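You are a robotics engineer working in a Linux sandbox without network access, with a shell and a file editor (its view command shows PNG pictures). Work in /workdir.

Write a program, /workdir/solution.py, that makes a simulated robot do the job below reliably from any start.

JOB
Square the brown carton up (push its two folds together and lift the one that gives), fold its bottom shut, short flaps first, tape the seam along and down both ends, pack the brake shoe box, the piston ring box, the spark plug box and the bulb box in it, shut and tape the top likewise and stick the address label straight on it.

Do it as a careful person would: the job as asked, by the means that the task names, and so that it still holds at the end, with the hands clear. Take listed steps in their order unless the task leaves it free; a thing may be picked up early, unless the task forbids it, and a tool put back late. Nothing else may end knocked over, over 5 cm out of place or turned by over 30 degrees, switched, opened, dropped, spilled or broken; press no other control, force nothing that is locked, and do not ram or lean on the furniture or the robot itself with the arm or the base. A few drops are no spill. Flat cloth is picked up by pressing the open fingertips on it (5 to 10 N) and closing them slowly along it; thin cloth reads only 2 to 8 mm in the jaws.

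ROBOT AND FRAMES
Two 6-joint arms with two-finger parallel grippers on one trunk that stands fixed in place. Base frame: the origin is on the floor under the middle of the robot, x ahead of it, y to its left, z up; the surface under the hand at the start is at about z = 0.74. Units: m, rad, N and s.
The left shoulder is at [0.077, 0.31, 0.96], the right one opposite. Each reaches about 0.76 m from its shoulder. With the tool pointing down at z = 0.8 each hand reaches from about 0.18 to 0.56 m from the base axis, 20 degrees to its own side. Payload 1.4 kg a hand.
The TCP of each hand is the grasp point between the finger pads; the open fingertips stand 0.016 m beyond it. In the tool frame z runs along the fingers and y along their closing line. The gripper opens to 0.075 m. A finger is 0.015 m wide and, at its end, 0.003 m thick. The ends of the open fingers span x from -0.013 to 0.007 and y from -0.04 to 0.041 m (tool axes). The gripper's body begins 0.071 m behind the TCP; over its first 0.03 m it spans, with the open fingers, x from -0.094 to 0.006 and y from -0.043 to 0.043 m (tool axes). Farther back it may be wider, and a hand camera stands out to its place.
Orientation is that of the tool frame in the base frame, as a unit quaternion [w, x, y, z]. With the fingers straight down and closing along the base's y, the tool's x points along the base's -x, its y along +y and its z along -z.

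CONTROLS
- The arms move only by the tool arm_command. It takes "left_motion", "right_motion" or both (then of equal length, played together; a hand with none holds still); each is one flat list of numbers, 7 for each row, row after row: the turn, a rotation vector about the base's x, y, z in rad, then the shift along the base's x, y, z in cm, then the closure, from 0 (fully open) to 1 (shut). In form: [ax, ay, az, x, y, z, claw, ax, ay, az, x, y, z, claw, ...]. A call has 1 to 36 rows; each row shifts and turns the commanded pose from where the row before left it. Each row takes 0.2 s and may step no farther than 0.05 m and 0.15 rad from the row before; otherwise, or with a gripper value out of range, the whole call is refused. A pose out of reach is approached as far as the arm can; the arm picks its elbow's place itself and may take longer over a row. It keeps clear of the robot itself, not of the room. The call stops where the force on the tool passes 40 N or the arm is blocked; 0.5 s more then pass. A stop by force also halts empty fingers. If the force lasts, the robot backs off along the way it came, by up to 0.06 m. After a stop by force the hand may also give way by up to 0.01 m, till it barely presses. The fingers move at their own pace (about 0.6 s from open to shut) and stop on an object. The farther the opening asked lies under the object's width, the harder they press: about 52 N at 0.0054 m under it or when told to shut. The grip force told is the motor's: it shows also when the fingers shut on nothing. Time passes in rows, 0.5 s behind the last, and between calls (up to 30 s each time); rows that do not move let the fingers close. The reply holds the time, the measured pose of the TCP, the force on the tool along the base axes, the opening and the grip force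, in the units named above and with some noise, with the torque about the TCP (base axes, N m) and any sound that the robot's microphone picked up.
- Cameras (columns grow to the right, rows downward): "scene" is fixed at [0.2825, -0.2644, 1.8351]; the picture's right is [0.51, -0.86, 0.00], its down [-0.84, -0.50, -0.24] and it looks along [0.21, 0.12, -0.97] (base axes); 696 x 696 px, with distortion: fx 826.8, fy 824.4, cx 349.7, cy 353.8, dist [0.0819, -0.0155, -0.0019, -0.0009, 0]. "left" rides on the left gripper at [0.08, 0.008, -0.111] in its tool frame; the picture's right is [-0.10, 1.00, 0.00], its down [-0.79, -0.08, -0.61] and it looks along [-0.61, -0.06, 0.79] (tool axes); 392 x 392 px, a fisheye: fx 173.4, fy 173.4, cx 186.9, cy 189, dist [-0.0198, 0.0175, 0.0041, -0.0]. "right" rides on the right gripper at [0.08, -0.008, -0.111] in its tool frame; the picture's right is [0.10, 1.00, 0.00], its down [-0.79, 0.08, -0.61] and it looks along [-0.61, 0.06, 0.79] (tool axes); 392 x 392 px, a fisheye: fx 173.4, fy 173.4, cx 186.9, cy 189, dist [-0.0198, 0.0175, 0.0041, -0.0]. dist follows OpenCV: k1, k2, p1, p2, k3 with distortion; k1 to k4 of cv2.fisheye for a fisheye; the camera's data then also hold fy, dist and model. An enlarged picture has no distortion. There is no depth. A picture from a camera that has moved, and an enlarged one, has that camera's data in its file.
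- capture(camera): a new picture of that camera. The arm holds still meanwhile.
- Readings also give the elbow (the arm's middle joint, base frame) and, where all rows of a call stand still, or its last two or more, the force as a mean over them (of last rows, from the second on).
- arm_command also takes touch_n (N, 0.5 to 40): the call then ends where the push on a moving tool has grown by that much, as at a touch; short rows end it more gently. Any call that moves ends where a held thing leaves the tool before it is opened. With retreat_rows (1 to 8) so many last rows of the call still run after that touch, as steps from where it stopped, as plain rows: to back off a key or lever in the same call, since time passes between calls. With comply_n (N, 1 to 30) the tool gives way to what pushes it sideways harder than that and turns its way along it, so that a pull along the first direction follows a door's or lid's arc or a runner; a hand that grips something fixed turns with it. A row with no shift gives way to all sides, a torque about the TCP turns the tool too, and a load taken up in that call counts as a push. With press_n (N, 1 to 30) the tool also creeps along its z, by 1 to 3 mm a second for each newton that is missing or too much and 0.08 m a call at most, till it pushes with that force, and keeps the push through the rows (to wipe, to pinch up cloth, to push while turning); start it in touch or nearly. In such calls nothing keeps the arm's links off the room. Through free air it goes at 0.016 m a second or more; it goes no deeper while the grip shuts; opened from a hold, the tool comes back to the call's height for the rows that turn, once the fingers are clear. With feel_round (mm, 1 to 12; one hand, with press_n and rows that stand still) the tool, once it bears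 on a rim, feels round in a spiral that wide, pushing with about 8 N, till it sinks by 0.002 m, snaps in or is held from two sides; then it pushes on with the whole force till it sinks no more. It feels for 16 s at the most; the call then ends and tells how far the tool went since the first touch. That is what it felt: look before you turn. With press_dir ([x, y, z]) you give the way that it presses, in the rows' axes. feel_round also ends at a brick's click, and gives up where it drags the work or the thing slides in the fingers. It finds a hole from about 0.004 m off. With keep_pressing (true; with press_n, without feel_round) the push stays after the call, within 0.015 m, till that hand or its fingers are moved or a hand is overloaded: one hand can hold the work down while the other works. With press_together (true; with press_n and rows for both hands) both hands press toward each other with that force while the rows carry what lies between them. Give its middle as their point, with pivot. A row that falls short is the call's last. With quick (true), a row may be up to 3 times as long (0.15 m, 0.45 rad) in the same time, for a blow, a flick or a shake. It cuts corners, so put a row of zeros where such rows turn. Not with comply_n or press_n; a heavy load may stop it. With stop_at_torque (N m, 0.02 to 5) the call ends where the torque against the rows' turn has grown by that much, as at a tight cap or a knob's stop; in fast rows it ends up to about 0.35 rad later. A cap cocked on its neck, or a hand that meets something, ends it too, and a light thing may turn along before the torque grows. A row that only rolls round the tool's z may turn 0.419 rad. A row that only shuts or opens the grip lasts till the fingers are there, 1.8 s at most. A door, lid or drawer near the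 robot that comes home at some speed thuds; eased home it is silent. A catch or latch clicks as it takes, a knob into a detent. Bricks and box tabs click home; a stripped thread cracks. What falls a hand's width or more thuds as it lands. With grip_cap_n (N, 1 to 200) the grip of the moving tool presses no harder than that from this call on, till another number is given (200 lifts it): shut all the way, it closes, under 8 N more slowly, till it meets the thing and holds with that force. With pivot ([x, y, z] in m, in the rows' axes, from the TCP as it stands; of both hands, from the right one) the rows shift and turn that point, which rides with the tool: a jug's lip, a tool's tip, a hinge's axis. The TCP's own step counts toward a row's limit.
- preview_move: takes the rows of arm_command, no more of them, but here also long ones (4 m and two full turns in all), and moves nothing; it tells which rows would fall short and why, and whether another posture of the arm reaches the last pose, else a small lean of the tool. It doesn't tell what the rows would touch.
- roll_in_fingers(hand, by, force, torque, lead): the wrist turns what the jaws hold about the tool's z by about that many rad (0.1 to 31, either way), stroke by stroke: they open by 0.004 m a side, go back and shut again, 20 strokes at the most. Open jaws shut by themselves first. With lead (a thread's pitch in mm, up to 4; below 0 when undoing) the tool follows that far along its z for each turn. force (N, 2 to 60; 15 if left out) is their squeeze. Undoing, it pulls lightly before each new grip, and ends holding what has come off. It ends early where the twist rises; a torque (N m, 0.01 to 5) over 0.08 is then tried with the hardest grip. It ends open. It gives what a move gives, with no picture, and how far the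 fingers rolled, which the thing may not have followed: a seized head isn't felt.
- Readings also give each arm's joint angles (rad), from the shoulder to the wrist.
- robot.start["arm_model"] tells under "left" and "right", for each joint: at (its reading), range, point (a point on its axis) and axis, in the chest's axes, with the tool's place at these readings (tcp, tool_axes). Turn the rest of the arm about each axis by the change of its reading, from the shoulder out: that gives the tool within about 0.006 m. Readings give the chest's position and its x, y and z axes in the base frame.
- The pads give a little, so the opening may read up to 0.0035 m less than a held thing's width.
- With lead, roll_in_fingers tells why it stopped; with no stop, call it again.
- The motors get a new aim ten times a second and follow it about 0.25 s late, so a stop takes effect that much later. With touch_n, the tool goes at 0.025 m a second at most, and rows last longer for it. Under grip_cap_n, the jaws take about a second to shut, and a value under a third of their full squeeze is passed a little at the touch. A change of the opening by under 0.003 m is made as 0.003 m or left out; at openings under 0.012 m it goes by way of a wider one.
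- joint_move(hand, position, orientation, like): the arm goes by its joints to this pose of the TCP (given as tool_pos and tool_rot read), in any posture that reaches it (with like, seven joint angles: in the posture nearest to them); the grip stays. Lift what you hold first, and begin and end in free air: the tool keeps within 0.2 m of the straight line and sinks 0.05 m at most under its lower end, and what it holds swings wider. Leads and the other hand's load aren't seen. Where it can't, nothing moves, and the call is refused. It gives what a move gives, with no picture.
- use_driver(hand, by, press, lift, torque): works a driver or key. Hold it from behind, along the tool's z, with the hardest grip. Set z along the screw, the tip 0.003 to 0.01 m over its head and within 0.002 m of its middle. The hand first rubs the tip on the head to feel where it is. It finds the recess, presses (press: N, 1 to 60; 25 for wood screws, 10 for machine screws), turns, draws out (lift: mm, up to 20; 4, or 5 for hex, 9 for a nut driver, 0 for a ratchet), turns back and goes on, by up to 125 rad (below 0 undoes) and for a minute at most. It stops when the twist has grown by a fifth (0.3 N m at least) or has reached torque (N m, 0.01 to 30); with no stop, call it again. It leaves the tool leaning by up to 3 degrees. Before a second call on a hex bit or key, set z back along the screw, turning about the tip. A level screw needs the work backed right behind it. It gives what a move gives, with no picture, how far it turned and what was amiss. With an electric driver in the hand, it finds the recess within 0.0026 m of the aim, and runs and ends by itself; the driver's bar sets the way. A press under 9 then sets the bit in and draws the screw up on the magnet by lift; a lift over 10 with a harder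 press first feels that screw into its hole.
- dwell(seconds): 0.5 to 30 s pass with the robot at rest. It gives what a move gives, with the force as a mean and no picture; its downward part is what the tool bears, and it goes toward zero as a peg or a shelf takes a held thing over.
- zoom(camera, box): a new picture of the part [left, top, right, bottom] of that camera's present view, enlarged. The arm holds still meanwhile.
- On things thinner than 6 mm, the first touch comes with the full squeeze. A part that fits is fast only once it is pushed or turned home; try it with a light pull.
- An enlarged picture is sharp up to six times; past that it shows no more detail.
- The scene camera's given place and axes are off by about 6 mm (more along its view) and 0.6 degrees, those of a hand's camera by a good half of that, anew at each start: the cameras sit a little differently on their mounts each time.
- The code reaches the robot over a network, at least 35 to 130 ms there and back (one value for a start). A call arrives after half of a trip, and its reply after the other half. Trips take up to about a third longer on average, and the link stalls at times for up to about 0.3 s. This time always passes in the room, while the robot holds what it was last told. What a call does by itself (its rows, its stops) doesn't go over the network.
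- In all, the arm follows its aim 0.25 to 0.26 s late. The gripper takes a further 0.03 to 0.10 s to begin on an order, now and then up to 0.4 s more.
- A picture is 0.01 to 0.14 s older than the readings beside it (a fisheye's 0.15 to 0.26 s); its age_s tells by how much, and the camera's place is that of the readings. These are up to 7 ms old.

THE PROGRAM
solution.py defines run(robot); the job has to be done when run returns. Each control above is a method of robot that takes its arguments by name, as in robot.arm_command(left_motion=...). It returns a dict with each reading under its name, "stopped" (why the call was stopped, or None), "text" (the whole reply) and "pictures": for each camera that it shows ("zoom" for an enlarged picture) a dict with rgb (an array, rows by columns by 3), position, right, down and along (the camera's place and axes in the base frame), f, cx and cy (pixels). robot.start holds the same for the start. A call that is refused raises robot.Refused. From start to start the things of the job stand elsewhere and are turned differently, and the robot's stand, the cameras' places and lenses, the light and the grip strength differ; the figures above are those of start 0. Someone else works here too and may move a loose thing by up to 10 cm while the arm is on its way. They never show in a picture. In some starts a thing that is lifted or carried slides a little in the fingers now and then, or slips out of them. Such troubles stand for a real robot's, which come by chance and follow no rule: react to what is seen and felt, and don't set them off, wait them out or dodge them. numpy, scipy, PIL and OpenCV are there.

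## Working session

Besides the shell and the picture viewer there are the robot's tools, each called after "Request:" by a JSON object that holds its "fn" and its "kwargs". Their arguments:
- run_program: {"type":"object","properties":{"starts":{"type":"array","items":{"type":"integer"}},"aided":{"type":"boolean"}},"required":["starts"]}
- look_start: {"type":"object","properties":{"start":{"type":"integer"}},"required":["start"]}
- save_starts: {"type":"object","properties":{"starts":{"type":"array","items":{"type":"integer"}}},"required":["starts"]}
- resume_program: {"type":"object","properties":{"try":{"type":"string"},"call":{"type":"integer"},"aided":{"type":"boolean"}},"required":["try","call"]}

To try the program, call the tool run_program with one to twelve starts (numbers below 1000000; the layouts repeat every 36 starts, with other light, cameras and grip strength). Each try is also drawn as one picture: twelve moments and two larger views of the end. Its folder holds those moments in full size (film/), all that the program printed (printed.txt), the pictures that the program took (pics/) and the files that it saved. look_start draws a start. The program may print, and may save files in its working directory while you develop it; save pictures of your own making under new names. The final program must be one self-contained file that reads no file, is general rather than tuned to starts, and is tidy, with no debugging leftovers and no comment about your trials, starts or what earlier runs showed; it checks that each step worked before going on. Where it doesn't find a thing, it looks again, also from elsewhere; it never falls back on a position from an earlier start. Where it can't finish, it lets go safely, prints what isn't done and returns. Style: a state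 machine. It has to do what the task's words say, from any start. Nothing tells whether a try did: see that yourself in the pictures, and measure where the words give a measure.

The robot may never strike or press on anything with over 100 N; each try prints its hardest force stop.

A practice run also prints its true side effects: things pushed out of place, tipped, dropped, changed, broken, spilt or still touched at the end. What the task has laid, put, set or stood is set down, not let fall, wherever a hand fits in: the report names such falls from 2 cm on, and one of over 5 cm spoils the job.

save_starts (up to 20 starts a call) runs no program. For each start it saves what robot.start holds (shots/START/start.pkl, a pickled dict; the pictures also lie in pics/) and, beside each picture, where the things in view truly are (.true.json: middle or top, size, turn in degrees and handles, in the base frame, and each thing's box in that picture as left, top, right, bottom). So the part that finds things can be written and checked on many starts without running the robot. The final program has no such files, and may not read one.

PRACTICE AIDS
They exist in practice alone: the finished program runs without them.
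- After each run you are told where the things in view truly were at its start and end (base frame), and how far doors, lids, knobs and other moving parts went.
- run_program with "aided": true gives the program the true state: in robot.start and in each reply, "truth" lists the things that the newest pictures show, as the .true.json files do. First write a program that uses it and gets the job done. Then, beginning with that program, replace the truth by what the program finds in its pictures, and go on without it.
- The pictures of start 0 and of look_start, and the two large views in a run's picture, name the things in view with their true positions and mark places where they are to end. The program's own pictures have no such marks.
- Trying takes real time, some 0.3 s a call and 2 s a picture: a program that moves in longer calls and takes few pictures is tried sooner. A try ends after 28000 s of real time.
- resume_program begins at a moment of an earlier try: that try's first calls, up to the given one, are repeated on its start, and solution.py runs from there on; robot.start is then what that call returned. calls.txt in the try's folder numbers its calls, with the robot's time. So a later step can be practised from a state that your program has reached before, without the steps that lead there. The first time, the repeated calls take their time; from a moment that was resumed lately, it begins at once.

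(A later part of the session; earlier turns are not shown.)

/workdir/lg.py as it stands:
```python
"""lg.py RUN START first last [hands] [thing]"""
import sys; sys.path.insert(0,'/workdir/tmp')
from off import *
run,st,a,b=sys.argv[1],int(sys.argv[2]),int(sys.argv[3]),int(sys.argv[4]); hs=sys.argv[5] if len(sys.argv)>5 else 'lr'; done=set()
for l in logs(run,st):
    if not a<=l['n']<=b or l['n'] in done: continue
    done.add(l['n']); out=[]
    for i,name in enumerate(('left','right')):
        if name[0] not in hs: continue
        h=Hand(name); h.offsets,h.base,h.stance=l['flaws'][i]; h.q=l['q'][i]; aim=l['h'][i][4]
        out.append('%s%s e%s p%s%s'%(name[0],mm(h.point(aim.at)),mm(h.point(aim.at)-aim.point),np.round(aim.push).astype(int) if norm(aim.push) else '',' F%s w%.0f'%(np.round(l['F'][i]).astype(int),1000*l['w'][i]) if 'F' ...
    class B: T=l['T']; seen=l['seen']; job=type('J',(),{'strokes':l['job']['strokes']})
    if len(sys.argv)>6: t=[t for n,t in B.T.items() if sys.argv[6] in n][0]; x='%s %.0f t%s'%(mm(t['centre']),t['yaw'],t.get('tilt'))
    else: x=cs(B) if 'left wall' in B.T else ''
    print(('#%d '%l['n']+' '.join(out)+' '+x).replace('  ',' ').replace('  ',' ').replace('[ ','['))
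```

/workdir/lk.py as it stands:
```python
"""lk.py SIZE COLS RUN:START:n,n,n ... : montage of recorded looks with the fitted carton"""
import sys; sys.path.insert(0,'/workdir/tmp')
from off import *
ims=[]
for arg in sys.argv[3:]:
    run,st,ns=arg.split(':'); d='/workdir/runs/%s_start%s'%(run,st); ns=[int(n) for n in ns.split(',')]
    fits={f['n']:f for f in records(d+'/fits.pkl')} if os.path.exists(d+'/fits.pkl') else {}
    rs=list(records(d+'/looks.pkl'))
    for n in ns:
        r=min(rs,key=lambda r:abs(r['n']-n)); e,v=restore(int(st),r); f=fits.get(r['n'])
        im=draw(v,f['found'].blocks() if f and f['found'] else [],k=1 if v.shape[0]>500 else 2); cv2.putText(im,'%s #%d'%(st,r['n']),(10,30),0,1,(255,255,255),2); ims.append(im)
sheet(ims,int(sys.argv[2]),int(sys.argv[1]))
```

```bash
cd /workdir && python3 lg.py 106 14 112 150 | cut -c1-170; grep -n "joint_move" runs/106_start14/calls.txt | cut -c1-250; sed -n 116,120p runs/106_start14/calls.txt | cut -c1-400
```

```text
#112 l[300 330 949] e[0 0 -1] p F[0 0 3] w75 r[215 -490 995] e[0 -2 3] p F[0 0 0] w75 C [540 -211 746] y16 p89 th2 
#113 l[300 330 949] e[0 0 -1] p F[0 0 3] w75 r[215 -490 995] e[0 -2 3] p F[0 0 0] w75 C [540 -211 746] y16 p89 th2 
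#114 l[217 501 1003] e[-3 1 3] p F[0 0 -2] w75 r[215 -490 995] e[0 -2 3] p F[-1 0 0] w75 C [540 -211 746] y16 p89 th2 
#115 l[217 501 1003] e[-3 1 3] p F[0 0 -2] w75 r[215 -490 995] e[0 -2 3] p F[-1 0 0] w75 C [540 -211 746] y16 p89 th2 
#116 l[461 7 802] e[-3 0 2] p F[-5 2 2] w0 r[215 -490 995] e[0 -2 3] p F[-1 0 -1] w75 C [540 -211 747] y16 p90 th2 
#117 l[464 5 804] e[0 -2 4] p F[0 0 0] w0 r[500 -409 758] e[0 0 0] p F[4 -1 0] w13 C [550 -210 748] y17 p90 r-2 th2 
#118 l[460 9 803] e[-4 4 -1] p F[6 -2 -2] w12 r[496 -408 756] e[-4 1 -3] p F[-1 1 -2] w13 C [550 -211 747] y18 p90 th2 
#119 l[459 10 865] e[-4 5 0] p F[0 0 -3] w12 r[496 -408 756] e[-4 1 -2] p F[-2 1 -2] w13 C [550 -211 747] y18 p90 th2 
#120 l[458 10 864] e[-6 5 0] p F[0 0 -3] w12 r[490 -408 755] e[-5 0 -1] p F[8 -5 0] w25 C [549 -211 748] y17 p90 r-2 th2 
#121 l[458 10 865] e[-6 5 0] p F[0 1 -2] w12 r[523 -422 779] e[27 -14 -36] p F[-7 3 -1] w25 C [549 -211 747] y18 p90 th2 
#122 l[217 506 1009] e[-3 6 9] p F[2 1 2] w12 r[522 -422 777] e[26 -13 -39] p F[-7 3 0] w25 C [549 -211 747] y18 p90 th2 
#124 l[215 506 1008] e[-5 6 8] p F[2 1 2] w12 r[533 -451 827] e[0 0 0] p F[-5 3 0] w25 C [549 -211 747] y18 p90 th2 
#125 l[211 512 1013] e[-5 6 5] p F[2 -1 -3] w24 r[535 -453 830] e[3 -2 3] p F[-6 4 -1] w25 C [549 -211 747] y18 p90 th2 
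#126 l[211 556 1053] e[-4 7 3] p F[0 -3 -3] w24 r[535 -453 830] e[3 -2 3] p F[-7 3 -1] w25 C [549 -211 747] y18 p90 th2 
#127 l[210 554 1052] e[-5 5 2] p F[-1 -3 -3] w24 r[548 -460 847] e[13 -7 17] p F[-8 4 0] w37 C [549 -211 747] y18 p90 th2 
#128 l[210 554 1052] e[-5 5 2] p F[0 -2 -4] w24 r[525 -478 818] e[5 -6 -67] p F[5 -1 -2] w37 C [549 -211 747] y18 p90 th2 
#129 l[213 502 1005] e[-7 2 5] p F[1 3 2] w24 r[525 -478 817] e[5 -6 -67] p F[5 -1 -2] w37 C [549 -211 747] y18 p90 th2 
#130 l[215 505 1006] e[-5 5 6] p F[1 2 2] w24 r[216 -493 1002] e[-4 7 2] p F[1 -1 2] w37 C [550 -211 746] y17 p87 th2 
#131 l[215 505 1006] e[-5 5 6] p F[1 2 2] w24 r[216 -493 1002] e[-4 7 2] p F[1 -1 2] w37 C [550 -211 746] y17 p87 th2 
#132 l[215 505 1006] e[-5 5 6] p F[1 2 2] w24 r[216 -493 1002] e[-4 7 2] p F[1 -1 2] w37 C [550 -211 746] y17 p87 th2 
#133 l[458 11 802] e[-10 5 2] p F[-6 2 1] w0 r[217 -497 1001] e[-3 3 1] p F[2 0 3] w37 C [549 -211 747] y18 p90 th2 
#134 l[462 8 804] e[-6 2 4] p F[-4 2 1] w0 r[527 -408 776] e[10 -11 -19] p F[-17 5 17] w12 C [556 -210 748] y18 p90 r-2 th2 
#135 l[462 8 804] e[-6 2 4] p F[-4 2 1] w0 r[527 -408 776] e[10 -11 -19] p F[-17 5 17] w12 C [563 -209 748] y18 p90 r-2 th2 
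#136 l[460 1 757] e[0 0 0] p F[-1 0 -2] w0 r[540 -407 750] e[0 0 0] p F[8 -3 -2] w18 C [578 -208 748] y20 p90 r-2 th2 
#137 l[458 3 757] e[-2 2 0] p F[-2 0 -2] w12 r[549 -411 759] e[10 -4 9] p F[-2 1 -1] w18 C [577 -209 747] y22 p90 th2 
#138 l[465 -1 825] e[5 -2 8] p F[-1 0 -3] w12 r[550 -411 759] e[10 -4 9] p F[-2 2 -1] w18 C [577 -209 747] y22 p90 th2 
#139 l[464 0 825] e[4 -1 8] p F[-1 0 -2] w12 r[560 -414 764] e[10 -3 5] p F[7 -3 -2] w30 C [577 -210 747] y23 p90 th2 
#140 l[464 0 825] e[4 -1 8] p F[-1 0 -2] w12 r[525 -428 765] e[-13 8 -47] p F[3 -1 -4] w30 C [572 -211 747] y19 p90 th2 
#141 l[225 499 1017] e[5 -1 17] p F[1 0 4] w12 r[527 -430 770] e[-11 7 -42] p F[6 -1 -3] w30 C [572 -211 747] y19 p90 th2 
#142 l[222 499 1014] e[2 -1 14] p F[1 0 2] w12 r[236 -507 1023] e[16 -7 23] p F[1 -1 2] w30 C [572 -211 747] y19 p90 th2 
#143 l[222 499 1014] e[2 -1 14] p F[1 0 2] w12 r[236 -507 1023] e[16 -7 23] p F[1 -1 2] w30 C [572 -211 747] y19 p90 th2 
#144 l[222 499 1014] e[2 -1 14] p F[1 0 2] w12 r[236 -507 1023] e[16 -7 23] p F[1 -1 2] w30 C [572 -210 746] y19 p88 th2 
#145 l[486 4 809] e[-1 -1 9] p F[-6 2 0] w0 r[235 -508 1020] e[15 -8 20] p F[1 -2 2] w30 C [572 -211 747] y19 p90 th2 
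#146 l[489 1 812] e[2 -4 12] p F[-4 2 0] w0 r[551 -409 793] e[31 -19 1] p F[-15 4 14] w12 C [575 -207 748] y19 p90 r-2 th2 
#147 l[489 1 812] e[2 -4 12] p F[-4 2 0] w0 r[551 -409 793] e[31 -19 1] p F[-15 4 14] w12 C [575 -205 748] y19 p90 r-2 th2 
#148 l[496 -8 769] e[5 1 14] p F[-6 3 2] w0 r[513 -387 754] e[-120 39 -11] p F[-12 2 11] w10 C [575 -196 748] y19 p90 r-2 th2 
#149 l[498 -9 770] e[6 1 15] p F[-5 3 1] w0 r[516 -386 752] e[-117 40 -12] p F[-15 5 10] w10 C [576 -194 748] y19 p90 r-2 th2 
#150 l[489 -8 754] e[-3 2 -1] p F[1 1 2] w1 r[516 -386 750] e[-117 40 -14] p F[-8 0 17] w10 C [576 -194 748] y19 p90 r-2 th2 
124:124 249.8 s joint_move
282:282 626.1 s joint_move
303:303 673.5 s joint_move
116 232.3 s arm_command
117 237.5 s arm_command
118 238.7 s arm_command
119 240.6 s arm_command
120 241.8 s arm_command
```

```bash
cd /workdir && python3 lg.py 106 23 244 253 | cut -c1-200; echo; python3 lg.py 106 2 202 210 | cut -c1-200;  echo; python3 lg.py 106 17 209 217 | cut -c1-200; echo;  python3 lg.py 106 9 179 187 | cut -c1-200
```

```text
#244 l[445 4 982] e[-10 11 -8] p F[3 -1 1] w75 r[348 -168 922] e[-12 -1 -12] p[0 0 -18] F[-1 -1 20] w49 C [387 -121 876] y24 p0 bb=-3 fb=90 lb=90 rb=90
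#245 l[414 -23 982] e[5 3 -8] p[-4 -2 -1] F[10 -1 1] w64 r[351 -169 927] e[-8 -2 -7] p[4 2 -18] F[-4 -2 19] w49 C [387 -122 876] y24 p0 bb=14 fb=90 lb=90 rb=90
#246 l[402 -27 983] e[3 4 -4] p[-4 -2 -2] F[11 -2 0] w54 r[345 -171 928] e[-12 -4 -6] p[4 2 -18] F[-3 -2 18] w49 C [380 -124 876] y24 p0 bb=17 fb=90 ft=3 lb=90 rb=90
#247 l[395 -30 981] e[5 5 -2] p[-4 -2 -3] F[12 -2 1] w46 r[344 -172 925] e[-14 -7 -9] p[4 2 -18] F[-7 -7 18] w49 C [378 -125 876] y24 p0 bb=23 fb=90 ft=4 lb=90 rb=90
#248 l[385 -34 976] e[6 6 0] p[-4 -2 -5] F[11 -1 4] w46 r[344 -172 925] e[-16 -9 -9] p[4 2 -18] F[-9 -7 20] w49 C [378 -125 876] y24 p0 bb=35 fb=90 ft=4 lb=90 rb=90
#249 l[352 -48 958] e[-17 -4 -5] p[-4 -2 -7] F[7 -1 3] w45 r[350 -168 925] e[-12 -7 -9] p[4 2 -18] F[-4 -5 17] w49 C [385 -122 876] y24 p0 bb=71 fb=90 lb=90 rb=90
#250 l[316 -43 930] e[-46 5 -18] p[-2 -1 -9] F[-1 2 12] w45 r[355 -165 927] e[-5 -4 -6] p[2 1 -18] F[1 -2 17] w49 C [392 -119 876] y24 p0 bb=33 fb=90 ft=-4 lb=90 rb=90
#251 l[299 -48 926] e[-42 15 -7] p[0 0 -16] F[-9 6 21] w51 r[357 -162 926] e[10 6 4] p[0 0 -18] F[5 2 14] w49 C [397 -117 875] y24 p0 bb=33 fb=90 ft=-8 lb=90 rb=90
#252 l[306 -46 924] e[-36 17 -9] p[0 0 -16] F[-7 4 21] w51 r[347 -172 972] e[0 -4 1] p F[1 -1 -2] w50 C [403 -114 874] y24 p1 bb=33 fb=90 ft=-12 lb=90 rb=90
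#253 l[306 -46 924] e[-35 17 -8] p[0 0 -16] F[-7 4 21] w51 r[219 -501 999] e[-1 -1 -1] p F[0 1 -2] w50 C [403 -114 873] y24 p1 bb=33 bt=17 fb=90 ft=-12 lb=90 rb=90

#202 l[498 14 983] e[-11 9 -6] p F[3 -1 1] w75 r[380 -147 924] e[-11 -3 -10] p[0 0 -18] F[0 0 20] w50 C [418 -97 876] y19 p0 bt=3 fb=90 lb=90 rb=90
#203 l[464 -7 982] e[8 4 -8] p[-4 -1 -1] F[12 -3 0] w63 r[383 -145 930] e[-8 -1 -4] p[4 1 -18] F[-3 -1 20] w50 C [417 -96 876] y20 p0 bb=11 bt=3? fb=90 lb=90 rb=90
#204 l[446 -3 982] e[0 11 -6] p[-4 -1 -2] F[11 -1 2] w54 r[378 -146 930] e[-11 -1 -4] p[4 1 -18] F[-4 0 18] w50 C [407 -94 876] y23 p0 bb=13 bt=3? fb=90 ft=5 lb=90 rb=90
#205 l[440 -5 981] e[4 12 -3] p[-5 -1 -3] F[13 0 2] w46 r[375 -147 928] e[-14 -1 -5] p[5 1 -18] F[-8 -1 18] w50 C [404 -95 876] y23 p0 bb=16 bt=3? fb=90 ft=6 lb=90 rb=90
#206 l[429 -10 976] e[4 10 1] p[-5 -1 -5] F[10 4 4] w46 r[375 -147 926] e[-17 -1 -8] p[5 1 -18] F[-10 -3 19] w50 C [404 -95 876] y23 p0 bb=30 bt=3? fb=90 ft=6 lb=90 rb=90
#207 l[395 -34 959] e[-20 -10 -3] p[-4 -1 -7] F[7 0 4] w45 r[381 -145 927] e[-14 2 -7] p[4 1 -18] F[-7 -1 18] w50 C [410 -93 876] y24 p0 bb=70 bt=3? fb=90 ft=2 lb=90 rb=90
#208 l[388 -37 934] e[-19 -11 -14] p[-2 -1 -9] F[2 0 5] w45 r[382 -144 929] e[-11 4 -4] p[2 1 -18] F[-1 2 17] w50 C [412 -92 876] y24 p0 bb=89 bt=3? fb=90 lb=90 rb=90
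#209 l[369 -38 931] e[-16 1 -2] p[0 0 -16] F[-6 2 16] w52 r[380 -143 927] e[1 5 3] p[0 0 -18] F[3 0 16] w50 C [414 -91 876] y23 p0 bb=90 bt=3? fb=90 lb=90 rb=90
#210 l[368 -39 932] e[-17 0 -1] p[0 0 -16] F[-4 1 16] w52 r[378 -146 978] e[-1 2 4] p F[0 -1 -2] w50 C [413 -91 876] y24 p0 bb=90 bt=3? fb=87 lb=90 rb=90

#209 l[459 2 979] e[-12 8 -11] p F[3 -2 0] w75 r[348 -153 922] e[-9 -2 -12] p[0 0 -18] F[0 1 19] w50 C [396 -113 876] y15 p0 fb=90 lb=90 rb=90
#210 l[430 -17 982] e[5 2 -8] p[-4 -1 -1] F[10 -2 1] w63 r[348 -153 928] e[-8 -2 -6] p[4 1 -18] F[-3 0 18] w50 C [392 -113 876] y16 p0 bb=11 fb=90 lb=90 rb=90
#211 l[417 -14 982] e[2 8 -6] p[-4 -1 -2] F[9 -2 0] w54 r[343 -152 928] e[-12 -1 -6] p[4 1 -18] F[-5 1 18] w50 C [384 -111 876] y19 p0 bb=12 fb=90 lb=90 rb=90
#212 l[409 -15 981] e[4 10 -2] p[-5 -1 -3] F[10 1 2] w46 r[342 -152 924] e[-14 0 -9] p[5 1 -18] F[-10 -2 18] w50 C [380 -111 876] y21 p0 bb=13 fb=90 lb=90 rb=90
#213 l[402 -18 979] e[8 10 4] p[-5 -1 -5] F[10 2 5] w46 r[343 -152 924] e[-17 0 -9] p[5 1 -18] F[-10 0 19] w50 C [380 -111 876] y21 p0 bb=20 fb=90 lb=90 rb=90
#214 l[379 -26 962] e[-3 5 -1] p[-4 -1 -7] F[8 2 5] w46 r[342 -152 924] e[-19 1 -10] p[4 1 -18] F[-10 -1 19] w50 C [380 -111 876] y21 p0 bb=53 fb=90 lb=90 rb=90
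#215 l[356 -39 933] e[-20 -6 -15] p[-2 -1 -9] F[3 1 5] w45 r[345 -151 924] e[-18 3 -10] p[2 1 -18] F[-7 1 18] w50 C [384 -110 876] y21 p0 bb=87 bt=3 fb=90 lb=90 rb=90
#216 l[331 -40 926] e[-22 6 -7] p[0 0 -16] F[-4 2 16] w52 r[346 -148 925] e[0 5 3] p[0 0 -18] F[4 1 17] w50 C [389 -108 876] y21 p0 bb=90 bt=7 fb=90 ft=-4 lb=90 rb=90
#217 l[330 -41 927] e[-23 5 -6] p[0 0 -16] F[-4 2 17] w51 r[346 -153 977] e[0 1 4] p F[-1 -1 -3] w50 C [388 -108 876] y21 p0 bb=90 bt=6 fb=86 ft=-3 lb=90 rb=90

#179 l[465 -5 981] e[-10 8 -9] p F[3 -1 0] w75 r[349 -164 922] e[-12 -6 -12] p[0 0 -18] F[-1 -2 19] w49 C [390 -121 876] y17 p0 fb=90 lb=90 rb=90
#180 l[435 -26 980] e[7 0 -10] p[-4 -1 -1] F[11 -4 0] w64 r[351 -164 924] e[-10 -5 -10] p[4 1 -18] F[-5 -1 19] w49 C [389 -121 876] y17 p0 bb=11 fb=90 lb=90 rb=90
#181 l[419 -22 980] e[1 7 -8] p[-4 -1 -2] F[11 -2 0] w54 r[346 -164 927] e[-14 -5 -7] p[4 1 -18] F[-5 -1 18] w50 C [380 -119 876] y20 p0 bb=12 fb=90 lb=90 rb=90
#182 l[413 -23 979] e[5 9 -4] p[-5 -1 -3] F[12 -3 1] w46 r[345 -164 924] e[-16 -4 -10] p[5 1 -18] F[-9 -4 19] w50 C [379 -119 876] y20 p0 bb=15 fb=90 lb=90 rb=90
#183 l[406 -26 976] e[9 9 1] p[-5 -1 -5] F[12 -1 2] w46 r[345 -164 924] e[-18 -4 -10] p[5 1 -18] F[-9 -3 19] w50 C [378 -119 876] y21 p0 bb=23 fb=90 lb=90 rb=90
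#184 l[387 -32 962] e[1 6 -1] p[-4 -1 -7] F[10 1 4] w46 r[345 -164 924] e[-20 -4 -10] p[4 1 -18] F[-10 -3 20] w50 C [378 -119 876] y21 p0 bb=51 fb=90 lb=90 rb=90
#185 l[364 -44 941] e[-16 -4 -7] p[-2 -1 -9] F[4 1 6] w46 r[347 -163 924] e[-20 -3 -10] p[2 1 -18] F[-8 0 20] w50 C [381 -118 876] y21 p0 bb=80 fb=90 lb=90 rb=90
#186 l[341 -46 925] e[-15 8 -7] p[0 0 -16] F[-5 4 16] w52 r[348 -160 924] e[-1 4 2] p[0 0 -18] F[2 1 18] w50 C [387 -116 876] y21 p0 bb=90 fb=90 ft=-4 lb=90 rb=90
#187 l[338 -46 926] e[-19 7 -7] p[0 0 -16] F[-4 3 17] w52 r[347 -163 973] e[-1 1 2] p F[0 -1 -3] w50 C [383 -117 876] y21 p0 bb=90 fb=88 lb=90 rb=90
```

```bash
cd /workdir && sed -n '/== tape #222/,$p' runs/106_start21/out.txt | grep -v '!limit' | cut -c1-190 | head -30; echo; sed -n '/== tape/,$p' runs/106_start23/out.txt | grep -v '!limit' | cut -c1-190 | tail -42 | head -32
```

```text
== tape #222 t510 r16
 #223 B[ 379 -134] y20 90/90/90/90 q0.5 1.0 e[-4  6] -1 C [ 383 -139  876] y20 p0 bb=90 fb=88 ft=4 lb=90 rb=90
 #232 gun [ 483 -633] e[-5  7] 0
  rips 3 early -0.002 roller [-171    4   -3] lean -61 side -1 2
  rips 6 early -0.001 roller [25  5 43] lean -40 side -3 1
  #266 heard: snap
 #278 B[ 382 -133] y20 90/90/90/90 q0.5 1.0 e[-4  6] -0 C [ 386 -138  876] y20 p0 bb=90? fb=89? lb=90? rb=90?
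tape: the tape is not on the seam
 #285 B[ 382 -133] y20 90/90/90/90 q0.5 1.0 e[-4  6] -0 C [ 386 -138  876] y20 p0 bb=90? fb=89? lb=90? rb=90?
== tape #285 t612 r19
== long_flaps #285 t612 r19
 #286 B[ 381 -134] y20 45/-27/56/46 q0.4 0.9 e[-4  4] -0 C [ 386 -138  876] y20 p0 bb=90? fb=89? lb=90? rb=90?
 #288 B[ 382 -128] y18 48/-30/68/48 q0.3 0.9 e[-4 10] -2 C [ 386 -138  876] y20 p0 bb=90 fb=89 lb=90 rb=90
long_flaps: the near flap is not in the hand
 #297 B[ 382 -128] y18 48/-30/68/48 q0.3 0.9 e[-4 10] -2 C [ 386 -138  876] y20 p0 bb=90? fb=89? lb=90? rb=90?
== long_flaps #297 t633 r20
 #299 B[ 382 -134] y20 45/-27/68/46 q0.3 0.9 e[-4  4] -0 C [ 386 -138  876] y20 p0 bb=90 fb=89 lb=90 rb=90
long_flaps: the near flap is not in the hand
 #308 B[ 381 -134] y20 45/-27/68/46 q0.3 0.9 e[-4  4] -1 C [ 386 -138  876] y20 p0 bb=90? fb=89? lb=90? rb=90?
== long_flaps #308 t656 r20
 #310 B[ 382 -130] y18 46/-30/66/48 q0.3 0.9 e[-4  8] -2 C [ 386 -138  876] y20 p0 bb=90 fb=89 lb=90 rb=90
long_flaps: the near flap is not in the hand
 #319 B[ 382 -130] y18 46/-30/69/48 q0.3 0.9 e[-4  8] -2 C [ 386 -138  876] y20 p0 bb=90? fb=89? lb=90? rb=90?
== long_flaps #319 t681 r21
 #321 B[ 382 -134] y20 45/-27/72/48 q0.4 0.9 e[-4  4] -0 C [ 386 -138  876] y20 p0 bb=90 fb=89 lb=90 rb=90
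long_flaps: the near flap is not in the hand
 #330 B[ 381 -134] y20 45/-27/68/46 q0.4 0.9 e[-4  5] -1 C [ 386 -138  876] y20 p0 bb=90? fb=89? lb=90? rb=90?
== long_flaps #330 t706 r21

== long_flaps #261 t563 r17
 #262 B[ 402 -115] y19 87/87/52/34 q0.7 1.0 e[-7 -2] -0 C [ 409 -113  876] y19 p0 bb=33? bt=11? fb=52 lb=87? rb=87
 #264 B[ 402 -115] y19 87/87/52/33 q0.7 1.0 e[-8 -2] -0 C [ 409 -113  876] y19 p0 bb=33 bt=7 fb=52 lb=87 rb=87
== tape #282 t604 r18
 #283 B[ 414 -119] y17 90/90/90/90 q0.6 0.9 e[-6 -1] -1 C [ 420 -117  875] y18 p1 bb=90 bt=11 fb=88 ft=-4 lb=90 rb=90
tape: the left hand is not on the seam
 #290 B[ 407 -123] y19 90/90/90/90 q0.7 0.9 e[-7 -3] -0 C [ 414 -120  876] y19 p0 bb=52? bt=13? fb=53 lb=88? rb=88
== tape #290 t618 r18
== long_flaps #290 t618 r18
 #291 B[ 407 -122] y19 92/86/52/52 q0.7 1.0 e[-7 -2] -0 C [ 414 -120  876] y19 p0 bb=52? bt=13? fb=53 lb=88? rb=88
 #293 B[ 407 -121] y19 92/86/52/52 q0.7 1.0 e[-7 -2] 0 C [ 414 -119  876] y19 p0 bb=52 bt=6 fb=53 lb=88 rb=88
== tape #311 t658 r20
 #312 B[ 427 -115] y24 90/90/90/90 q0.3 0.9 e[-16  -2] 4 C [ 443 -113  874] y19 p1 bb=52 bt=17 fb=90 ft=-8 lb=90 rb=90
 #321 gun [ 376 -702] e[-8 -3] 2
 #330 gun [ 378 -703] e[-6 -4] 1
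 #355 gun [ 398 -483] e[-8 -5] 0
  rips 3 early 0.008 roller [-164   20    2] lean -60 side -2 -3
  rips 0 early -0.010 roller [-113    8   31] lean -32 side -2 3
  rips 0 early -0.010 roller [-108   28   31] lean -33 side -3 1
  #391 stopped in row 7 (left hand): the force on the tool passed i [-2.  1.  2.] [-0. -1. -2.]
tape: a move was cut short: stopped in row 7 (left hand): the force on the tool passed its limit at 40 N (the readings are from after the 
  #395 heard: snap
 #409 B[ 448 -129] y16 90/90/90/90 q0.5 1.0 e[-8 -5] 1 C [ 457 -125  876] y16 p0 th92 bb=45? bt=17? fb=53 lb=88? rb=88
== tape #409 t820 r25
== long_flaps #409 t820 r25
 #411 B[ 448 -127] y16 90/88/52/45 q0.6 1.0 e[-8 -2] -0 C [ 457 -125  876] y16 p0 th92 bb=45? bt=17? fb=53 lb=88? rb=88
 #413 B[ 449 -128] y16 90/88/52/45 q0.6 1.0 e[-8 -3] -0 C [ 456 -124  876] y16 p0 th92 bb=45 bt=7 fb=53 lb=88 rb=88
long_flaps: the near flap is not in the hand
 #423 B[ 449 -127] y16 90/88/54/45 q0.6 1.0 e[-8 -2] -0 C [ 457 -125  876] y16 p0 th92 bb=45? bt=7? fb=53 lb=88? rb=88
== long_flaps #423 t844 r26
 #425 B[ 449 -128] y16 90/88/54/45 q0.7 1.0 e[-8 -3] -0 C [ 456 -124  876] y16 p0 th92 bb=45 bt=7 fb=53 lb=88 rb=88
long_flaps: the near flap is not in the hand
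```

```bash
cd /workdir && for s in 2 9 11 17; do echo "=== $s"; sed -n '/== tape/,$p' runs/106_start$s/out.txt | grep -v '!limit' | cut -c1-170 | head -24; done
```

```text
=== 2
== tape #211 t446 r14
 #212 B[415 -99] y23 90/90/90/90 q0.8 1.0 e[ 1 -8] -0 C [414 -91 876] y23 p0 bb=90 bt=6 fb=87 lb=90 rb=90
 #218 gun [ 540 -599] e[ -1 -11] -0
  rips 3 early 0.002 roller [-168    7    1] lean -60 side -3 2
  rips 7 early -0.000 roller [23  2 49] lean -39 side -4 1
  #252 heard: snap
 #264 B[421 -96] y23 90/90/90/90 q0.6 1.0 e[ 0 -7] -0 C [421 -89 876] y23 p0 bb=90? bt=6? fb=90 lb=90? rb=90
== turn #264 t534 r17
 #267 B[422 -97] y23 90/90/90/90 q0.7 1.0 e[ 1 -9] -0 C [421 -88 876] y23 p0 
 #274 B[ 410 -107] y-65 90/90/90/90 q0.8 1.0 e[ 1 -6] -0 C [ 409 -101  876] y-64 p0 
 #277 B[ 409 -107] y-65 90/90/90/90 q0.9 1.0 e[ 0 -6] -0 C [ 409 -101  876] y-64 p0 
 #284 B[ 402 -111] y-148 90/90/90/90 q0.8 1.0 e[ 0 -7] -0 C [ 402 -104  876] y212 p0 
 #287 B[ 402 -110] y-148 90/90/90/90 q0.7 1.0 e[ 0 -6] -0 C [ 402 -104  876] y212 p0 
 #294 B[ 414 -109] y-172 90/90/90/90 q0.8 1.0 e[ 0 -8] -0 C [ 414 -101  876] y188 p0 
== tape #294 t622 r19
=== 9
== tape #188 t444 r15
 #189 B[ 373 -117] y21 90/90/90/90 q0.6 0.9 e[-10   0] 1 C [ 383 -117  876] y21 p0 bb=90 bt=4 fb=88 lb=90 rb=90
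 #193 gun [ 496 -530] e[-5 -1] -1
 #211 gun [ 398 -486] e[-10  -2] 0
  rips 4 early 0.001 roller [-173   22    2] lean -60 side -3 1
  rips 0 early -0.002 roller [-34  13  47] lean -39 side -3 -0
  rips 0 early -0.003 roller [-29  28  48] lean -40 side -4 -1
  rips 2 early -0.002 roller [30 -2 49] lean -40 side -4 -2
  #256 heard: snap
  rips 7 early -0.002 roller [31  3 48] lean -40 side -4 -2
  #267 heard: snap
 #279 B[ 380 -118] y19 90/90/90/90 q0.7 1.0 e[-7 -1] -1 C [ 387 -117  876] y20 p0 bb=90 bt=4? fb=89 lb=90? rb=90
== turn #279 t603 r20
 #282 B[ 381 -119] y19 90/90/90/90 q0.6 0.9 e[-6 -1] -0 C [ 387 -118  876] y20 p0 bt=4?
 #289 B[ 411 -106] y-55 90/90/90/90 q0.9 1.0 e[-6  0] -1 C [ 418 -106  876] y-54 p0 
 #292 B[ 413 -105] y-54 90/90/90/90 q0.8 1.0 e[-5  1] -0 C [ 418 -106  876] y-54 p0 
 #299 B[ 420 -111] y-69 90/90/90/90 q0.8 1.0 e[-7  0] -1 C [ 427 -111  876] y-68 p0 
 #302 B[ 420 -111] y-69 90/90/90/90 q0.7 1.0 e[-7  0] -1 C [ 427 -111  876] y-68 p0 
 #309 B[ 399 -115] y-153 90/90/90/90 q0.8 1.0 e[-7  1] -0 C [ 406 -116  876] y208 p0 
 #312 B[ 399 -115] y-153 90/90/90/90 q0.9 1.0 e[-7  1] -0 C [ 406 -116  876] y208 p0 
 #319 B[ 408 -113] y-172 90/90/90/90 q0.8 1.0 e[-7  1] -1 C [ 415 -114  876] y189 p0 
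== tape #319 t728 r23
=== 11
== tape #186 t435 r14
 #187 B[ 383 -118] y19 90/90/90/90 q0.8 0.9 e[-5 -4] 0 C [ 388 -114  876] y19 p0 bb=90 bt=6 fb=87 ft=-3 lb=90 rb=90
 #193 gun [ 508 -628] e[ -2 -10] 0
  rips 4 early 0.001 roller [-165   17    2] lean -61 side -3 1
  rips 6 early -0.002 roller [29 18 46] lean -40 side -5 -1
  #222 heard: snap
 #234 B[ 388 -120] y19 90/90/90/90 q0.7 1.0 e[-4 -5] 0 C [ 392 -116  876] y18 p0 bb=90 fb=88 lb=90? rb=90
== turn #234 t522 r18
 #237 B[ 388 -120] y18 90/90/90/90 q0.7 0.9 e[-4 -5] -0 C [ 393 -115  876] y18 p0 
 #244 B[ 409 -111] y-54 90/90/90/90 q0.8 1.0 e[-5 -4] 0 C [ 414 -107  876] y-54 p0 
 #247 B[ 408 -111] y-54 90/90/90/90 q0.8 1.0 e[-5 -4] 0 C [ 414 -107  876] y-54 p0 
 #254 B[ 415 -112] y-81 90/90/90/90 q0.9 1.0 e[-5 -5] 0 C [ 419 -107  876] y-81 p0 
 #257 B[ 415 -112] y-81 90/90/90/90 q0.9 1.0 e[-5 -4] 0 C [ 419 -108  876] y-81 p0 
 #264 B[ 404 -113] y-150 90/90/90/90 q0.9 1.0 e[-4 -4] 0 C [ 409 -109  876] y210 p0 
 #267 B[ 404 -113] y-150 90/90/90/90 q0.8 1.0 e[-4 -4] 0 C [ 409 -108  876] y210 p0 
 #274 B[ 409 -111] y-173 90/90/90/90 q0.9 1.0 e[-5 -5] 0 C [ 414 -106  876] y187 p0 
== tape #274 t644 r21
=== 17
== tape #218 t488 r15
 #219 B[ 373 -106] y20 90/90/90/90 q0.7 1.0 e[-15   2] -1 C [ 388 -108  876] y21 p0 bb=90 bt=6 fb=86 ft=-3 lb=90 rb=90
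 #225 gun [ 403 -538] e[-14   4] 1
 #241 gun [ 398 -486] e[-17   1] 0
  rips 4 early 0.000 roller [-165   19    6] lean -61 side -3 2
  rips 0 early -0.004 roller [-28  26  49] lean -40 side -6 1
  #274 heard: snap
  rips 0 early -0.007 roller [-27  36  47] lean -40 side -6 0
  rips 8 early -0.003 roller [32  2 42] lean -40 side -4 0
  #286 heard: snap
 #298 B[ 379 -107] y19 90/90/90/90 q0.7 1.0 e[-15   2] -1 C [ 394 -108  876] y20 p0 bb=90? bt=6? fb=90 lb=90? rb=90
== turn #298 t628 r20
 #301 B[ 379 -107] y19 90/90/90/90 q0.6 1.0 e[-15   2] -0 C [ 394 -108  876] y20 p0 
 #308 B[ 406 -114] y-68 90/90/90/90 q0.8 1.0 e[-15   1] -0 C [ 422 -115  876] y-68 p0 
 #311 B[ 407 -113] y-68 90/90/90/90 q0.7 0.9 e[-15   2] -0 C [ 422 -115  876] y-68 p0 
 #318 B[ 403 -115] y-152 90/90/90/90 q0.9 1.0 e[-16   2] -1 C [ 419 -116  876] y209 p0 
 #321 B[ 402 -114] y-151 90/90/90/90 q0.8 1.0 e[-17   3] 0 C [ 419 -116  876] y209 p0 
 #328 B[ 411 -111] y-171 90/90/90/90 q0.8 1.0 e[-16   2] -0 C [ 427 -113  876] y189 p0 
== tape #328 t723 r22
```

```bash
cd /workdir && cat eye.py && python3 lk.py 500 3 106:21:278 106:2:264 106:9:279 106:11:234 106:17:298 106:23:409
```

```text
from vis import *

# --------------------------------------------------------------------------
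# Finding the things
# --------------------------------------------------------------------------
COLOURS = {**dict(zip(ITEMS, ('red', 'blue', 'yellow', 'green'))), 'label': 'white', 'carton': 'card'}
FLAW_SPREAD = np.r_[np.radians((0.8, 0.8, 0.8, 3, 2, 3)), [0.015] * 3, np.radians([0.3] * 3)]
MOUNT_SPREAD = np.r_[[0.006] * 3, np.radians([0.6] * 3)]
FINGER_HULL = np.array([(-0.015, -0.002, 0.019), (0.009, -0.002, 0.019), (0.009, 0.005, 0.019), (-0.015, 0.005, 0.019),
                        (0.009, -0.002, -0.071), (0.009, 0.03, -0.06), (-0.09, -0.002, -0.065), (-0.09, 0.03, -0.065)])
PALM_HULL = np.array(list(product((-0.09, 0.014), (-0.055, 0.055), (-0.062, -0.09, -0.12, -0.2))))
CAMERA_HULL = np.array(list(product((0.0, 0.105), (-0.03, 0.03), (-0.08, -0.15))))
SPOKES = np.array([unit(way) for way in product((-1, 0, 1), repeat=3) if any(way)])


def placed(thing, x):
    """A thing as it lies on the table, with another x, y and yaw."""
    if isinstance(thing, Block):
        return Block(vec(x[0], x[1], thing.centre[2]), thing.size, rot(Z, x[2]))
    return thing.moved(x[:2], x[2])


def place_of(thing):
    return vec(*thing.centre[:2], bearing(thing.R[:, 0])) if isinstance(thing, Block) else vec(*thing.c[:2], thing.yaw)


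def blocks_of(thing):
    return [thing] if isinstance(thing, Block) else thing.blocks()


def feeder(label):
    return lying(label.centre + 0.026 * label.R[:, 0], bearing(label.R[:, 0]), FEEDER)


def gun_parts(gun):
    """The red parts: the handle, and the hub of the roll as a star of strips."""
    hub = gun.centre + gun.R @ HUB
    return [Block(gun.centre + gun.R @ (-0.0935, HANDLE[1], 0), (0.12, HANDLE_WIDTH, 0.028), gun.R)] + [
        Block(hub, (2 * HUB_RADIUS * cos(11.25), 2 * HUB_RADIUS * sin(11.25), 0), rot(Z, angle))
        for angle in np.arange(0, 180, 22.5)]


class Eye:
    """Finds things by their colours and outlines, with cameras whose true places it works out first."""

    def __init__(self, arms):
        self.arms = arms
        self.mounts = dict.fromkeys(('scene', 'left', 'right'), np.zeros(6))    # shift and turn, in the lens's axes
        self.scene = Lens(arms.robot.start['pictures']['scene'])
        self.edges = None             # the table's near and left edge

    # ---- pictures --------------------------------------------------------
    @staticmethod
    def true_lens(told, mount, hand=None, chain=None, q=None):
        lens = told.moved(turned(told.R @ mount[3:]), told.position, told.R @ mount[:3])
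        if hand:
            (p, R), (true_p, true_R) = hand.told.chain(q)[:2], chain.chain(q)[:2]
            lens = lens.moved(true_R @ R.T, p, true_p - p)
        return lens

    def view(self, hand=None, around=None):
        """A picture by a hand's camera or by the scene camera, this one enlarged around a point if given."""
        camera = hand.name if hand else 'scene'
        if hand:
            self.arms.wait(0.8)
        if around is None:
            picture = self.arms.read(self.arms.robot.capture(camera=camera))['pictures'][camera]
        else:
            half = min(340, 0.3 * self.scene.scale(around))
            middle = np.clip(self.scene.project(around), half, 695 - half)
            box = [int(edge) for edge in (*(middle - half), *(middle + half))]
            picture = self.arms.read(self.arms.robot.zoom(camera=camera, box=box))['pictures']['zoom']
        told = Lens(picture)
        view = View(picture['rgb'], self.true_lens(told, self.mounts[camera], hand, hand, hand and hand.q))
        view.taken = told, hand, hand and hand.q
        for arm in self.arms.hands:
            self.blot(view, arm, arm is hand)
        return view

    @staticmethod
    def blot(view, hand, own):
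        """Marks where an arm hides the room."""
        p, R, joints, _ = hand.chain(hand.q)
        hulls = [(FINGER_HULL + hand.width / 2 * Y) * (1, side, 1) for side in (1, -1)] + [PALM_HULL]
        hulls += [ball[:3] + ball[3] * SPOKES for ball in hand.carried] + [CAMERA_HULL] * (not own)
        hulls = [p + hull @ R.T for hull in hulls]
        if not own:
            links = np.vstack([joints[1:5], p + R @ (-0.044, 0, -0.166)])
            hulls += [np.vstack([a + 0.058 * SPOKES, b + 0.058 * SPOKES]) for a, b in zip(links, links[1:])]
        for hull in hulls:
            if own or ((hull - view.lens.position) @ view.lens.R[:, 2]).min() > 0:
                view.paint(view.hidden, hull)

    def hiding(self, hand, aim):
        """The share of the working area that an arm would hide from the scene camera."""
        points = np.array(list(product(np.arange(0.22, 0.72, 0.04), np.arange(-0.42, 0.36, 0.04), (TABLE, 0.95))))
        p, _, joints, _ = hand.chain(hand.angles(aim))
        links = np.vstack([joints[1:5], p])
        rays = points - self.scene.position
        arm = np.linspace(links[:-1], links[1:], 5).reshape(-1, 1, 3) - self.scene.position
        return np.mean(np.linalg.norm(np.cross(arm, rays), axis=-1).min(0) < 0.07 * np.linalg.norm(rays, axis=1))

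    @staticmethod
    def fit(view, model, colour, start, spread):
        """Brings a model's outline on to the one in the picture; it has to be near it already."""
        reach = np.clip(0.008 * view.lens.scale(model(start)[0].centre), 4, 9)
        x, (outline,) = adjust(lambda x: [(view, view.lens, model(x), colour, ())], start, spread,
                               (reach, 0.6 * reach, 3, 2.5))
        return x, outline

    # ---- the cameras' true places ------------------------------------------
    @staticmethod
    def sightings(view, lens, things, before):
        return [(view, lens, blocks_of(thing), COLOURS[name], before[name]) for name, thing in things.items()]

    def align(self, view, things, before):
        """The outlines of known things in a picture of a hand that may be some degrees off."""
        _, hand, q = view.taken
        pivot, marks = hand.chain(q)[0], []
        for name, thing in things.items():
            inside = [block.centre + (k * CORNERS * block.size) @ block.R.T for block in blocks_of(thing)
                      for k in ((0.9, 0.6) if name == 'carton' else (0.5,))]
            marks.append((cv2.GaussianBlur(view.evidence(COLOURS[name]), (0, 0), 2), np.vstack(inside)))

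        def lens(x):
            return view.lens.moved(turned(x[3:]), pivot, x[:3])

        def worth(x):
            return sum(sample(image, lens(x).project(points)).mean() for image, points in marks) - 12 * x @ x

        start = max((np.r_[ZERO, turn] for turn in product(np.radians(np.arange(-9, 10, 2.25)), repeat=3)), key=worth)
        return adjust(lambda x: self.sightings(view, lens(x), things, before), start, np.repeat((0.02, 0.1), 3), (10, 7, 4, 2.5))[1]

    def calibrate(self, views, things):
        """Fits the flaws of the arms, the mounts of the cameras and the things' places to all the pictures at once."""
        def in_front(view):
            solids = [things[name] for name in ITEMS if name in things] + [feeder(things[name]) for name in things if name == 'label']
            return {name: [solid for solid in solids if name == 'carton' or name != 'label'
                           and norm(solid.centre - view.lens.position) < norm(thing.centre - view.lens.position)]
                    for name, thing in things.items()}

        used, outlines = [], []
        for view in views:
            before = in_front(view)
            found = (self.align(view, things, before) if view.taken[1]
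                     else [Outline(*sighting, 3) for sighting in self.sightings(view, view.lens, things, before)])
            if sum(outline.met > 0.5 and len(outline.offsets) > 6 for outline in found) >= 2:
                used, outlines = used + [(view, before)], outlines + found
        if min(sum(view.taken[1] is hand for view, _ in used) for hand in self.arms.hands) < 5:
            raise Trouble('the hands see too little to find their true places')

        def split(x):
            return dict(zip(self.mounts, x[:18].reshape(3, 6))), dict(zip(self.arms.hands, x[18:42].reshape(2, 12)))

        def scene(x):
            (mounts, flaws), sightings = split(x), []
            chains = {hand: Chain(hand.side, flaws[hand]) for hand in flaws}
            moved = {name: placed(things[name], place) for name, place in zip(things, x[42:].reshape(-1, 3))}
            for view, before in used:
                told, hand, q = view.taken
                lens = self.true_lens(told, mounts[hand.name if hand else 'scene'], hand, chains.get(hand), q)
                sightings += self.sightings(view, lens, moved, before)
            return sightings

        start = np.r_[np.zeros(42), np.ravel([place_of(thing) for thing in things.values()])]
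        spread = np.r_[MOUNT_SPREAD, np.tile(0.55 * MOUNT_SPREAD, 2), np.tile(FLAW_SPREAD, 2), np.tile((0.05, 0.05, 10), len(things))]
        x, _ = adjust(scene, start, spread, (40, 8, 2), outlines)
        self.mounts, flaws = split(x)
        for hand in flaws:
            hand.amend(flaws[hand])
        self.report = x, [np.concatenate([o.errors(*s[1:3]) for o, s in zip(outlines, scene(x)) if s[0] is view]) for view, _ in used]

    # ---- things ----------------------------------------------------------
    def table(self, view):
        cells = np.uint8(view.map(view.mask('table'), TABLE, (0.17, -0.6), (1.0, 0.7)) > 0.5)
        cells = cv2.morphologyEx(cells, cv2.MORPH_OPEN, np.ones((7, 7), np.uint8))
        near = np.argmax(cells.sum(1) > 40)
        columns = cells[near:near + 150].sum(0)
        left = len(columns) - np.argmax(columns[::-1] > 0.4 * np.percentile(columns[400:475], 80))
        self.edges = max(0.2, 0.17 + CELL * near), -0.6 + CELL * left

    def region(self, right):
        return vec(self.edges[0] - 0.05, right), vec(0.9, self.edges[1] + 0.03)

    def find(self, view, name, shapes, region):
        """The best fit of any of the shapes on any large patch of the thing's colour, or None."""
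        colour, found = COLOURS[name], []
        for shape in shapes:
            patches = view.patches(colour, shape.centre[2] + shape.size[2] / 4, *region)
            for patch in [patch for patch in patches if 0.3 < patch.size[:2].prod() / shape.size[:2].prod() < 4][:2]:
                for turn in (0, 90):
                    x, worth = view.match(lambda x: [placed(shape, x)], colour, place_of(patch) + turn * Z, (0.004, 0.004, 8), 3)
                    block = placed(shape, x)
                    around = view.share([Block(block.centre, block.size + (0.08, 0.08, 0), block.R)], colour)
                    if view.share([block], colour) > max(0.55, 1.7 * around) and x[1] < self.edges[1]:
                        found.append((worth * (1 if shape is shapes[0] else 0.88), shape, x))
        if not found:
            return None
        _, shape, x = max(found, key=lambda entry: entry[0])
        x, outline = self.fit(view, lambda x: [placed(shape, x)], colour, x, vec(0.02, 0.02, 20))
        return placed(shape, x) if outline.met > 0.55 else None

    def item(self, view, name, carton):
        """An item that lies on any of its faces, on the table or on the flat carton."""
        def lying_at(under):
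            shapes = [lying(ZERO, 0, ITEMS[name][order], under) for order in ([0, 1, 2], [0, 2, 1], [1, 2, 0])]
            return self.find(view, name, shapes, self.region(-0.42))

        item = lying_at(TABLE)
        if item and isinstance(carton, Tube) and min(block.distance(item.centre) for block in carton.blocks()) < item.size[2] / 2:
            return lying_at(TABLE + 2 * CARD)
        return item

    def item_again(self, view, name, item):
        """An item near where it was, with its axes named as they were."""
        found = self.find(view, name, [item], (item.centre[:2] - 0.17, item.centre[:2] + 0.17))
        if not found:
            return item if view.share([item], COLOURS[name]) > 0.6 else None
        turn = wrap(place_of(found)[2] - place_of(item)[2], 90 if item.size[0] - item.size[1] < 0.004 else 180)
        return item.moved(found.centre, rot(Z, turn))

    @staticmethod
    def inside(view, name, box):
        """Whether an item shows in the open carton."""
        hollow = Block(box.c - WALL / 2 * Z, (SHORT, LONG, WALL), box.R)
        return view.share([hollow], COLOURS[name]) > 0.01

    def label(self, view):
        """The label on its feeder, with x away from the robot."""
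        label = self.find(view, 'label', [lying(ZERO, 0, LABEL, TABLE + FEEDER[2])], self.region(-0.2))
        return label and placed(label, vec(*label.centre[:2], wrap(place_of(label)[2], 180)))

    def label_near(self, view, label):
        """The label about where it is thought to be, in the hand or on the lid, or None."""
        def model(x):
            return [label.moved(label.centre + (*x[:2], 0), rot(Z, x[2]))]

        x, _ = view.match(model, 'white', ZERO, (0.008, 0.008, 8))
        x, outline = self.fit(view, model, 'white', x, vec(0.01, 0.01, 10))
        return model(x)[0] if outline.met > 0.4 and view.share(model(x), 'white') > 0.5 else None

    def leaflet(self, view, label):
        """A block round the leaflet, which stands across the back of the table."""
        for rim in view.rims('white', TABLE, (self.edges[0] + 0.3, -0.8), (self.edges[0] + 0.62, 0.3))[:1]:
            if label:
                rim = rim[~hides(Block(label.centre, LABEL + 0.03, label.R), view.lens.position, np.insert(rim, 2, TABLE, 1))]
            if len(rim) > 300:
                hull = cv2.convexHull(rim)[:, 0]
                hull = np.insert(hull[hull[:, 0] < hull[:, 0].min() + 0.13], 2, 0.87, 1)
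                ends = min(zip(hull, np.roll(hull, 1, 0)), key=lambda ends: 3 * (ends[0] + ends[1])[0] - abs(ends[0] - ends[1])[1])
                R = rot(Z, wrap(bearing(ends[0] - ends[1]) + 90, 180))
                foot = (hull - ends[0]) @ R
                low, high = np.sort(foot[foot[:, 0] < 0.03, 1])[[0, -1]]
                return Block(ends[0] + R @ (0.1, (low + high) / 2, 0), (0.2, high - low, 0.27), R)
        return None

    def carton_anywhere(self, view, *states):
        """The carton in one of these states, wherever it has got to."""
        for patch in view.patches('card', TABLE + 0.05, (self.edges[0] - 0.12, -0.62), (self.edges[0] + 0.44, 0.3))[:1]:
            return self.carton(view, *(state.moved(patch.centre, state.yaw + turn) for state in states for turn in (0, 40, -40)))
        return None

    def overview(self, view):
        """Whatever shows of the things as they lie at first."""
        self.table(view)
        carton = self.carton_anywhere(view, Tube(ZERO, 0, 2))
        things = {name: self.item(view, name, carton) for name in ITEMS}
        label = self.label(view)
        things.update(label=label, carton=carton, leaflet=self.leaflet(view, label))
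        return {name: thing for name, thing in things.items() if thing}

    def gun(self, view):
        found = []
        for patch in view.patches('red', TABLE + 0.04, (self.edges[0] - 0.1, -0.9), (0.8, -0.1))[:3]:
            hub = patch.size[1] > 0.045
            for turn in range(0, 360, 45 if hub else 180):
                yaw = place_of(patch)[2] + turn
                xy = patch.centre - rot(Z, yaw) @ (HUB if hub else (-0.0935, HANDLE[1], 0))
                found.append(view.match(lambda x: gun_parts(lying(x, x[2], GUN)), 'red', vec(*xy[:2], yaw), (0.008, 0.008, 8), 3))
        if not found:
            return None
        x = max(found, key=lambda entry: entry[1])[0]
        x, outline = self.fit(view, lambda x: gun_parts(lying(x, x[2], GUN)), 'red', x, vec(0.02, 0.02, 20))
        parts = gun_parts(lying(x, x[2], GUN))
        return lying(x, x[2], GUN) if min(view.share(parts[:1], 'red'), view.share(parts[1:], 'red')) > 0.6 else None

    def carton(self, view, *guesses):
        """The carton in whichever of the guessed states fits best, or None."""
        def state(guess, x):
            return placed(guess, x).bent(x[3]) if len(x) > 3 else placed(guess, x)

        found = []
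        for guess in guesses:
            free = isinstance(guess, Tube) and not guess.shut and guess.angle > 5
            for trial in [guess] + [guess.bent(angle) for angle in (2, 15, 30, 45, 60, 72, 110) if free]:
                x, worth = view.match(lambda x: placed(trial, x).blocks(), 'card', place_of(trial), (0.016, 0.016, 6))
                doubt = 0.01 * (trial is not guess) + 0.6 * min(norm(x[:2] - trial.c[:2]), 0.06)
                found.append((worth * (1 - doubt), placed(trial, x), x, free and trial.angle > 5))
        _, guess, x, free = max(found, key=lambda entry: entry[0])
        if isinstance(guess, Box):
            guess = self.flaps(view, guess)
        x = np.r_[x, guess.angle] if free else x
        x, outline = self.fit(view, lambda x: state(guess, x).blocks(), 'card', x, vec(0.01, 0.01, 5, 2)[:len(x)])
        carton = state(guess, x)
        self.quality = outline.met, view.share(carton.blocks(), 'card')
        if outline.met < 0.2 or view.share(carton.blocks(), 'card') < 0.55:
            return None
        return self.flaps(view, carton) if isinstance(carton, Box) else carton

    @staticmethod
    def flaps(view, box):
        """The carton with its upper flaps at the angles where their free edges show."""
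        light = cv2.GaussianBlur(np.log(view.rgb.sum(2)), (0, 0), 0.8)
        found = box.moved(box.c, box.yaw)
        for index, side in enumerate(SIDES):
            if box.angle[side] >= 90:
                continue
            across = np.cross(Z, box.out(side)) * (SHORT if index < 2 else LONG)
            angles = np.arange(-30, 100, 1.5)
            points = np.array([box.on(side, angle, FLAP, -CARD / 2) for angle in angles])[:, None]
            points = points + np.linspace(-0.42, 0.42, 25)[:, None] * across
            pixels = view.lens.project(points)
            step = unit((pixels[0, -1] - pixels[0, 0])[::-1] * (1, -1)) * 0.0025 * view.lens.scale(box.c)
            seen = sample(view.hidden, pixels, 0, 1) == 0
            for block in [block for i, block in enumerate(box.blocks()) if i != 2 * index + 1]:
                seen &= ~hides(block, view.lens.position, points + 0.004 * Z)
            contrast = np.minimum(abs(sample(light, pixels + step) - sample(light, pixels - step)), 0.4)
            worth = (contrast * seen).sum(1) / (seen.sum(1) + 4)
            found.angle[side] = angles[np.argmax((worth + 0.02) * (1 + 2 * np.exp(-((angles - box.angle[side]) / 20) ** 2)))]
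        return found

    @staticmethod
    def taped(view, box):
        """The shares of the seam's right half and of its left half that tape covers."""
        halves = [box.c + CARD * Z + np.outer(np.linspace(0, side * 0.112, 20), box.a) for side in (-1, 1)]
        return np.min([[sample(view.mask('tape'), view.lens.project(half + aside * box.f)).mean() for half in halves]
                       for aside in (-0.006, 0.006)], axis=0)
```

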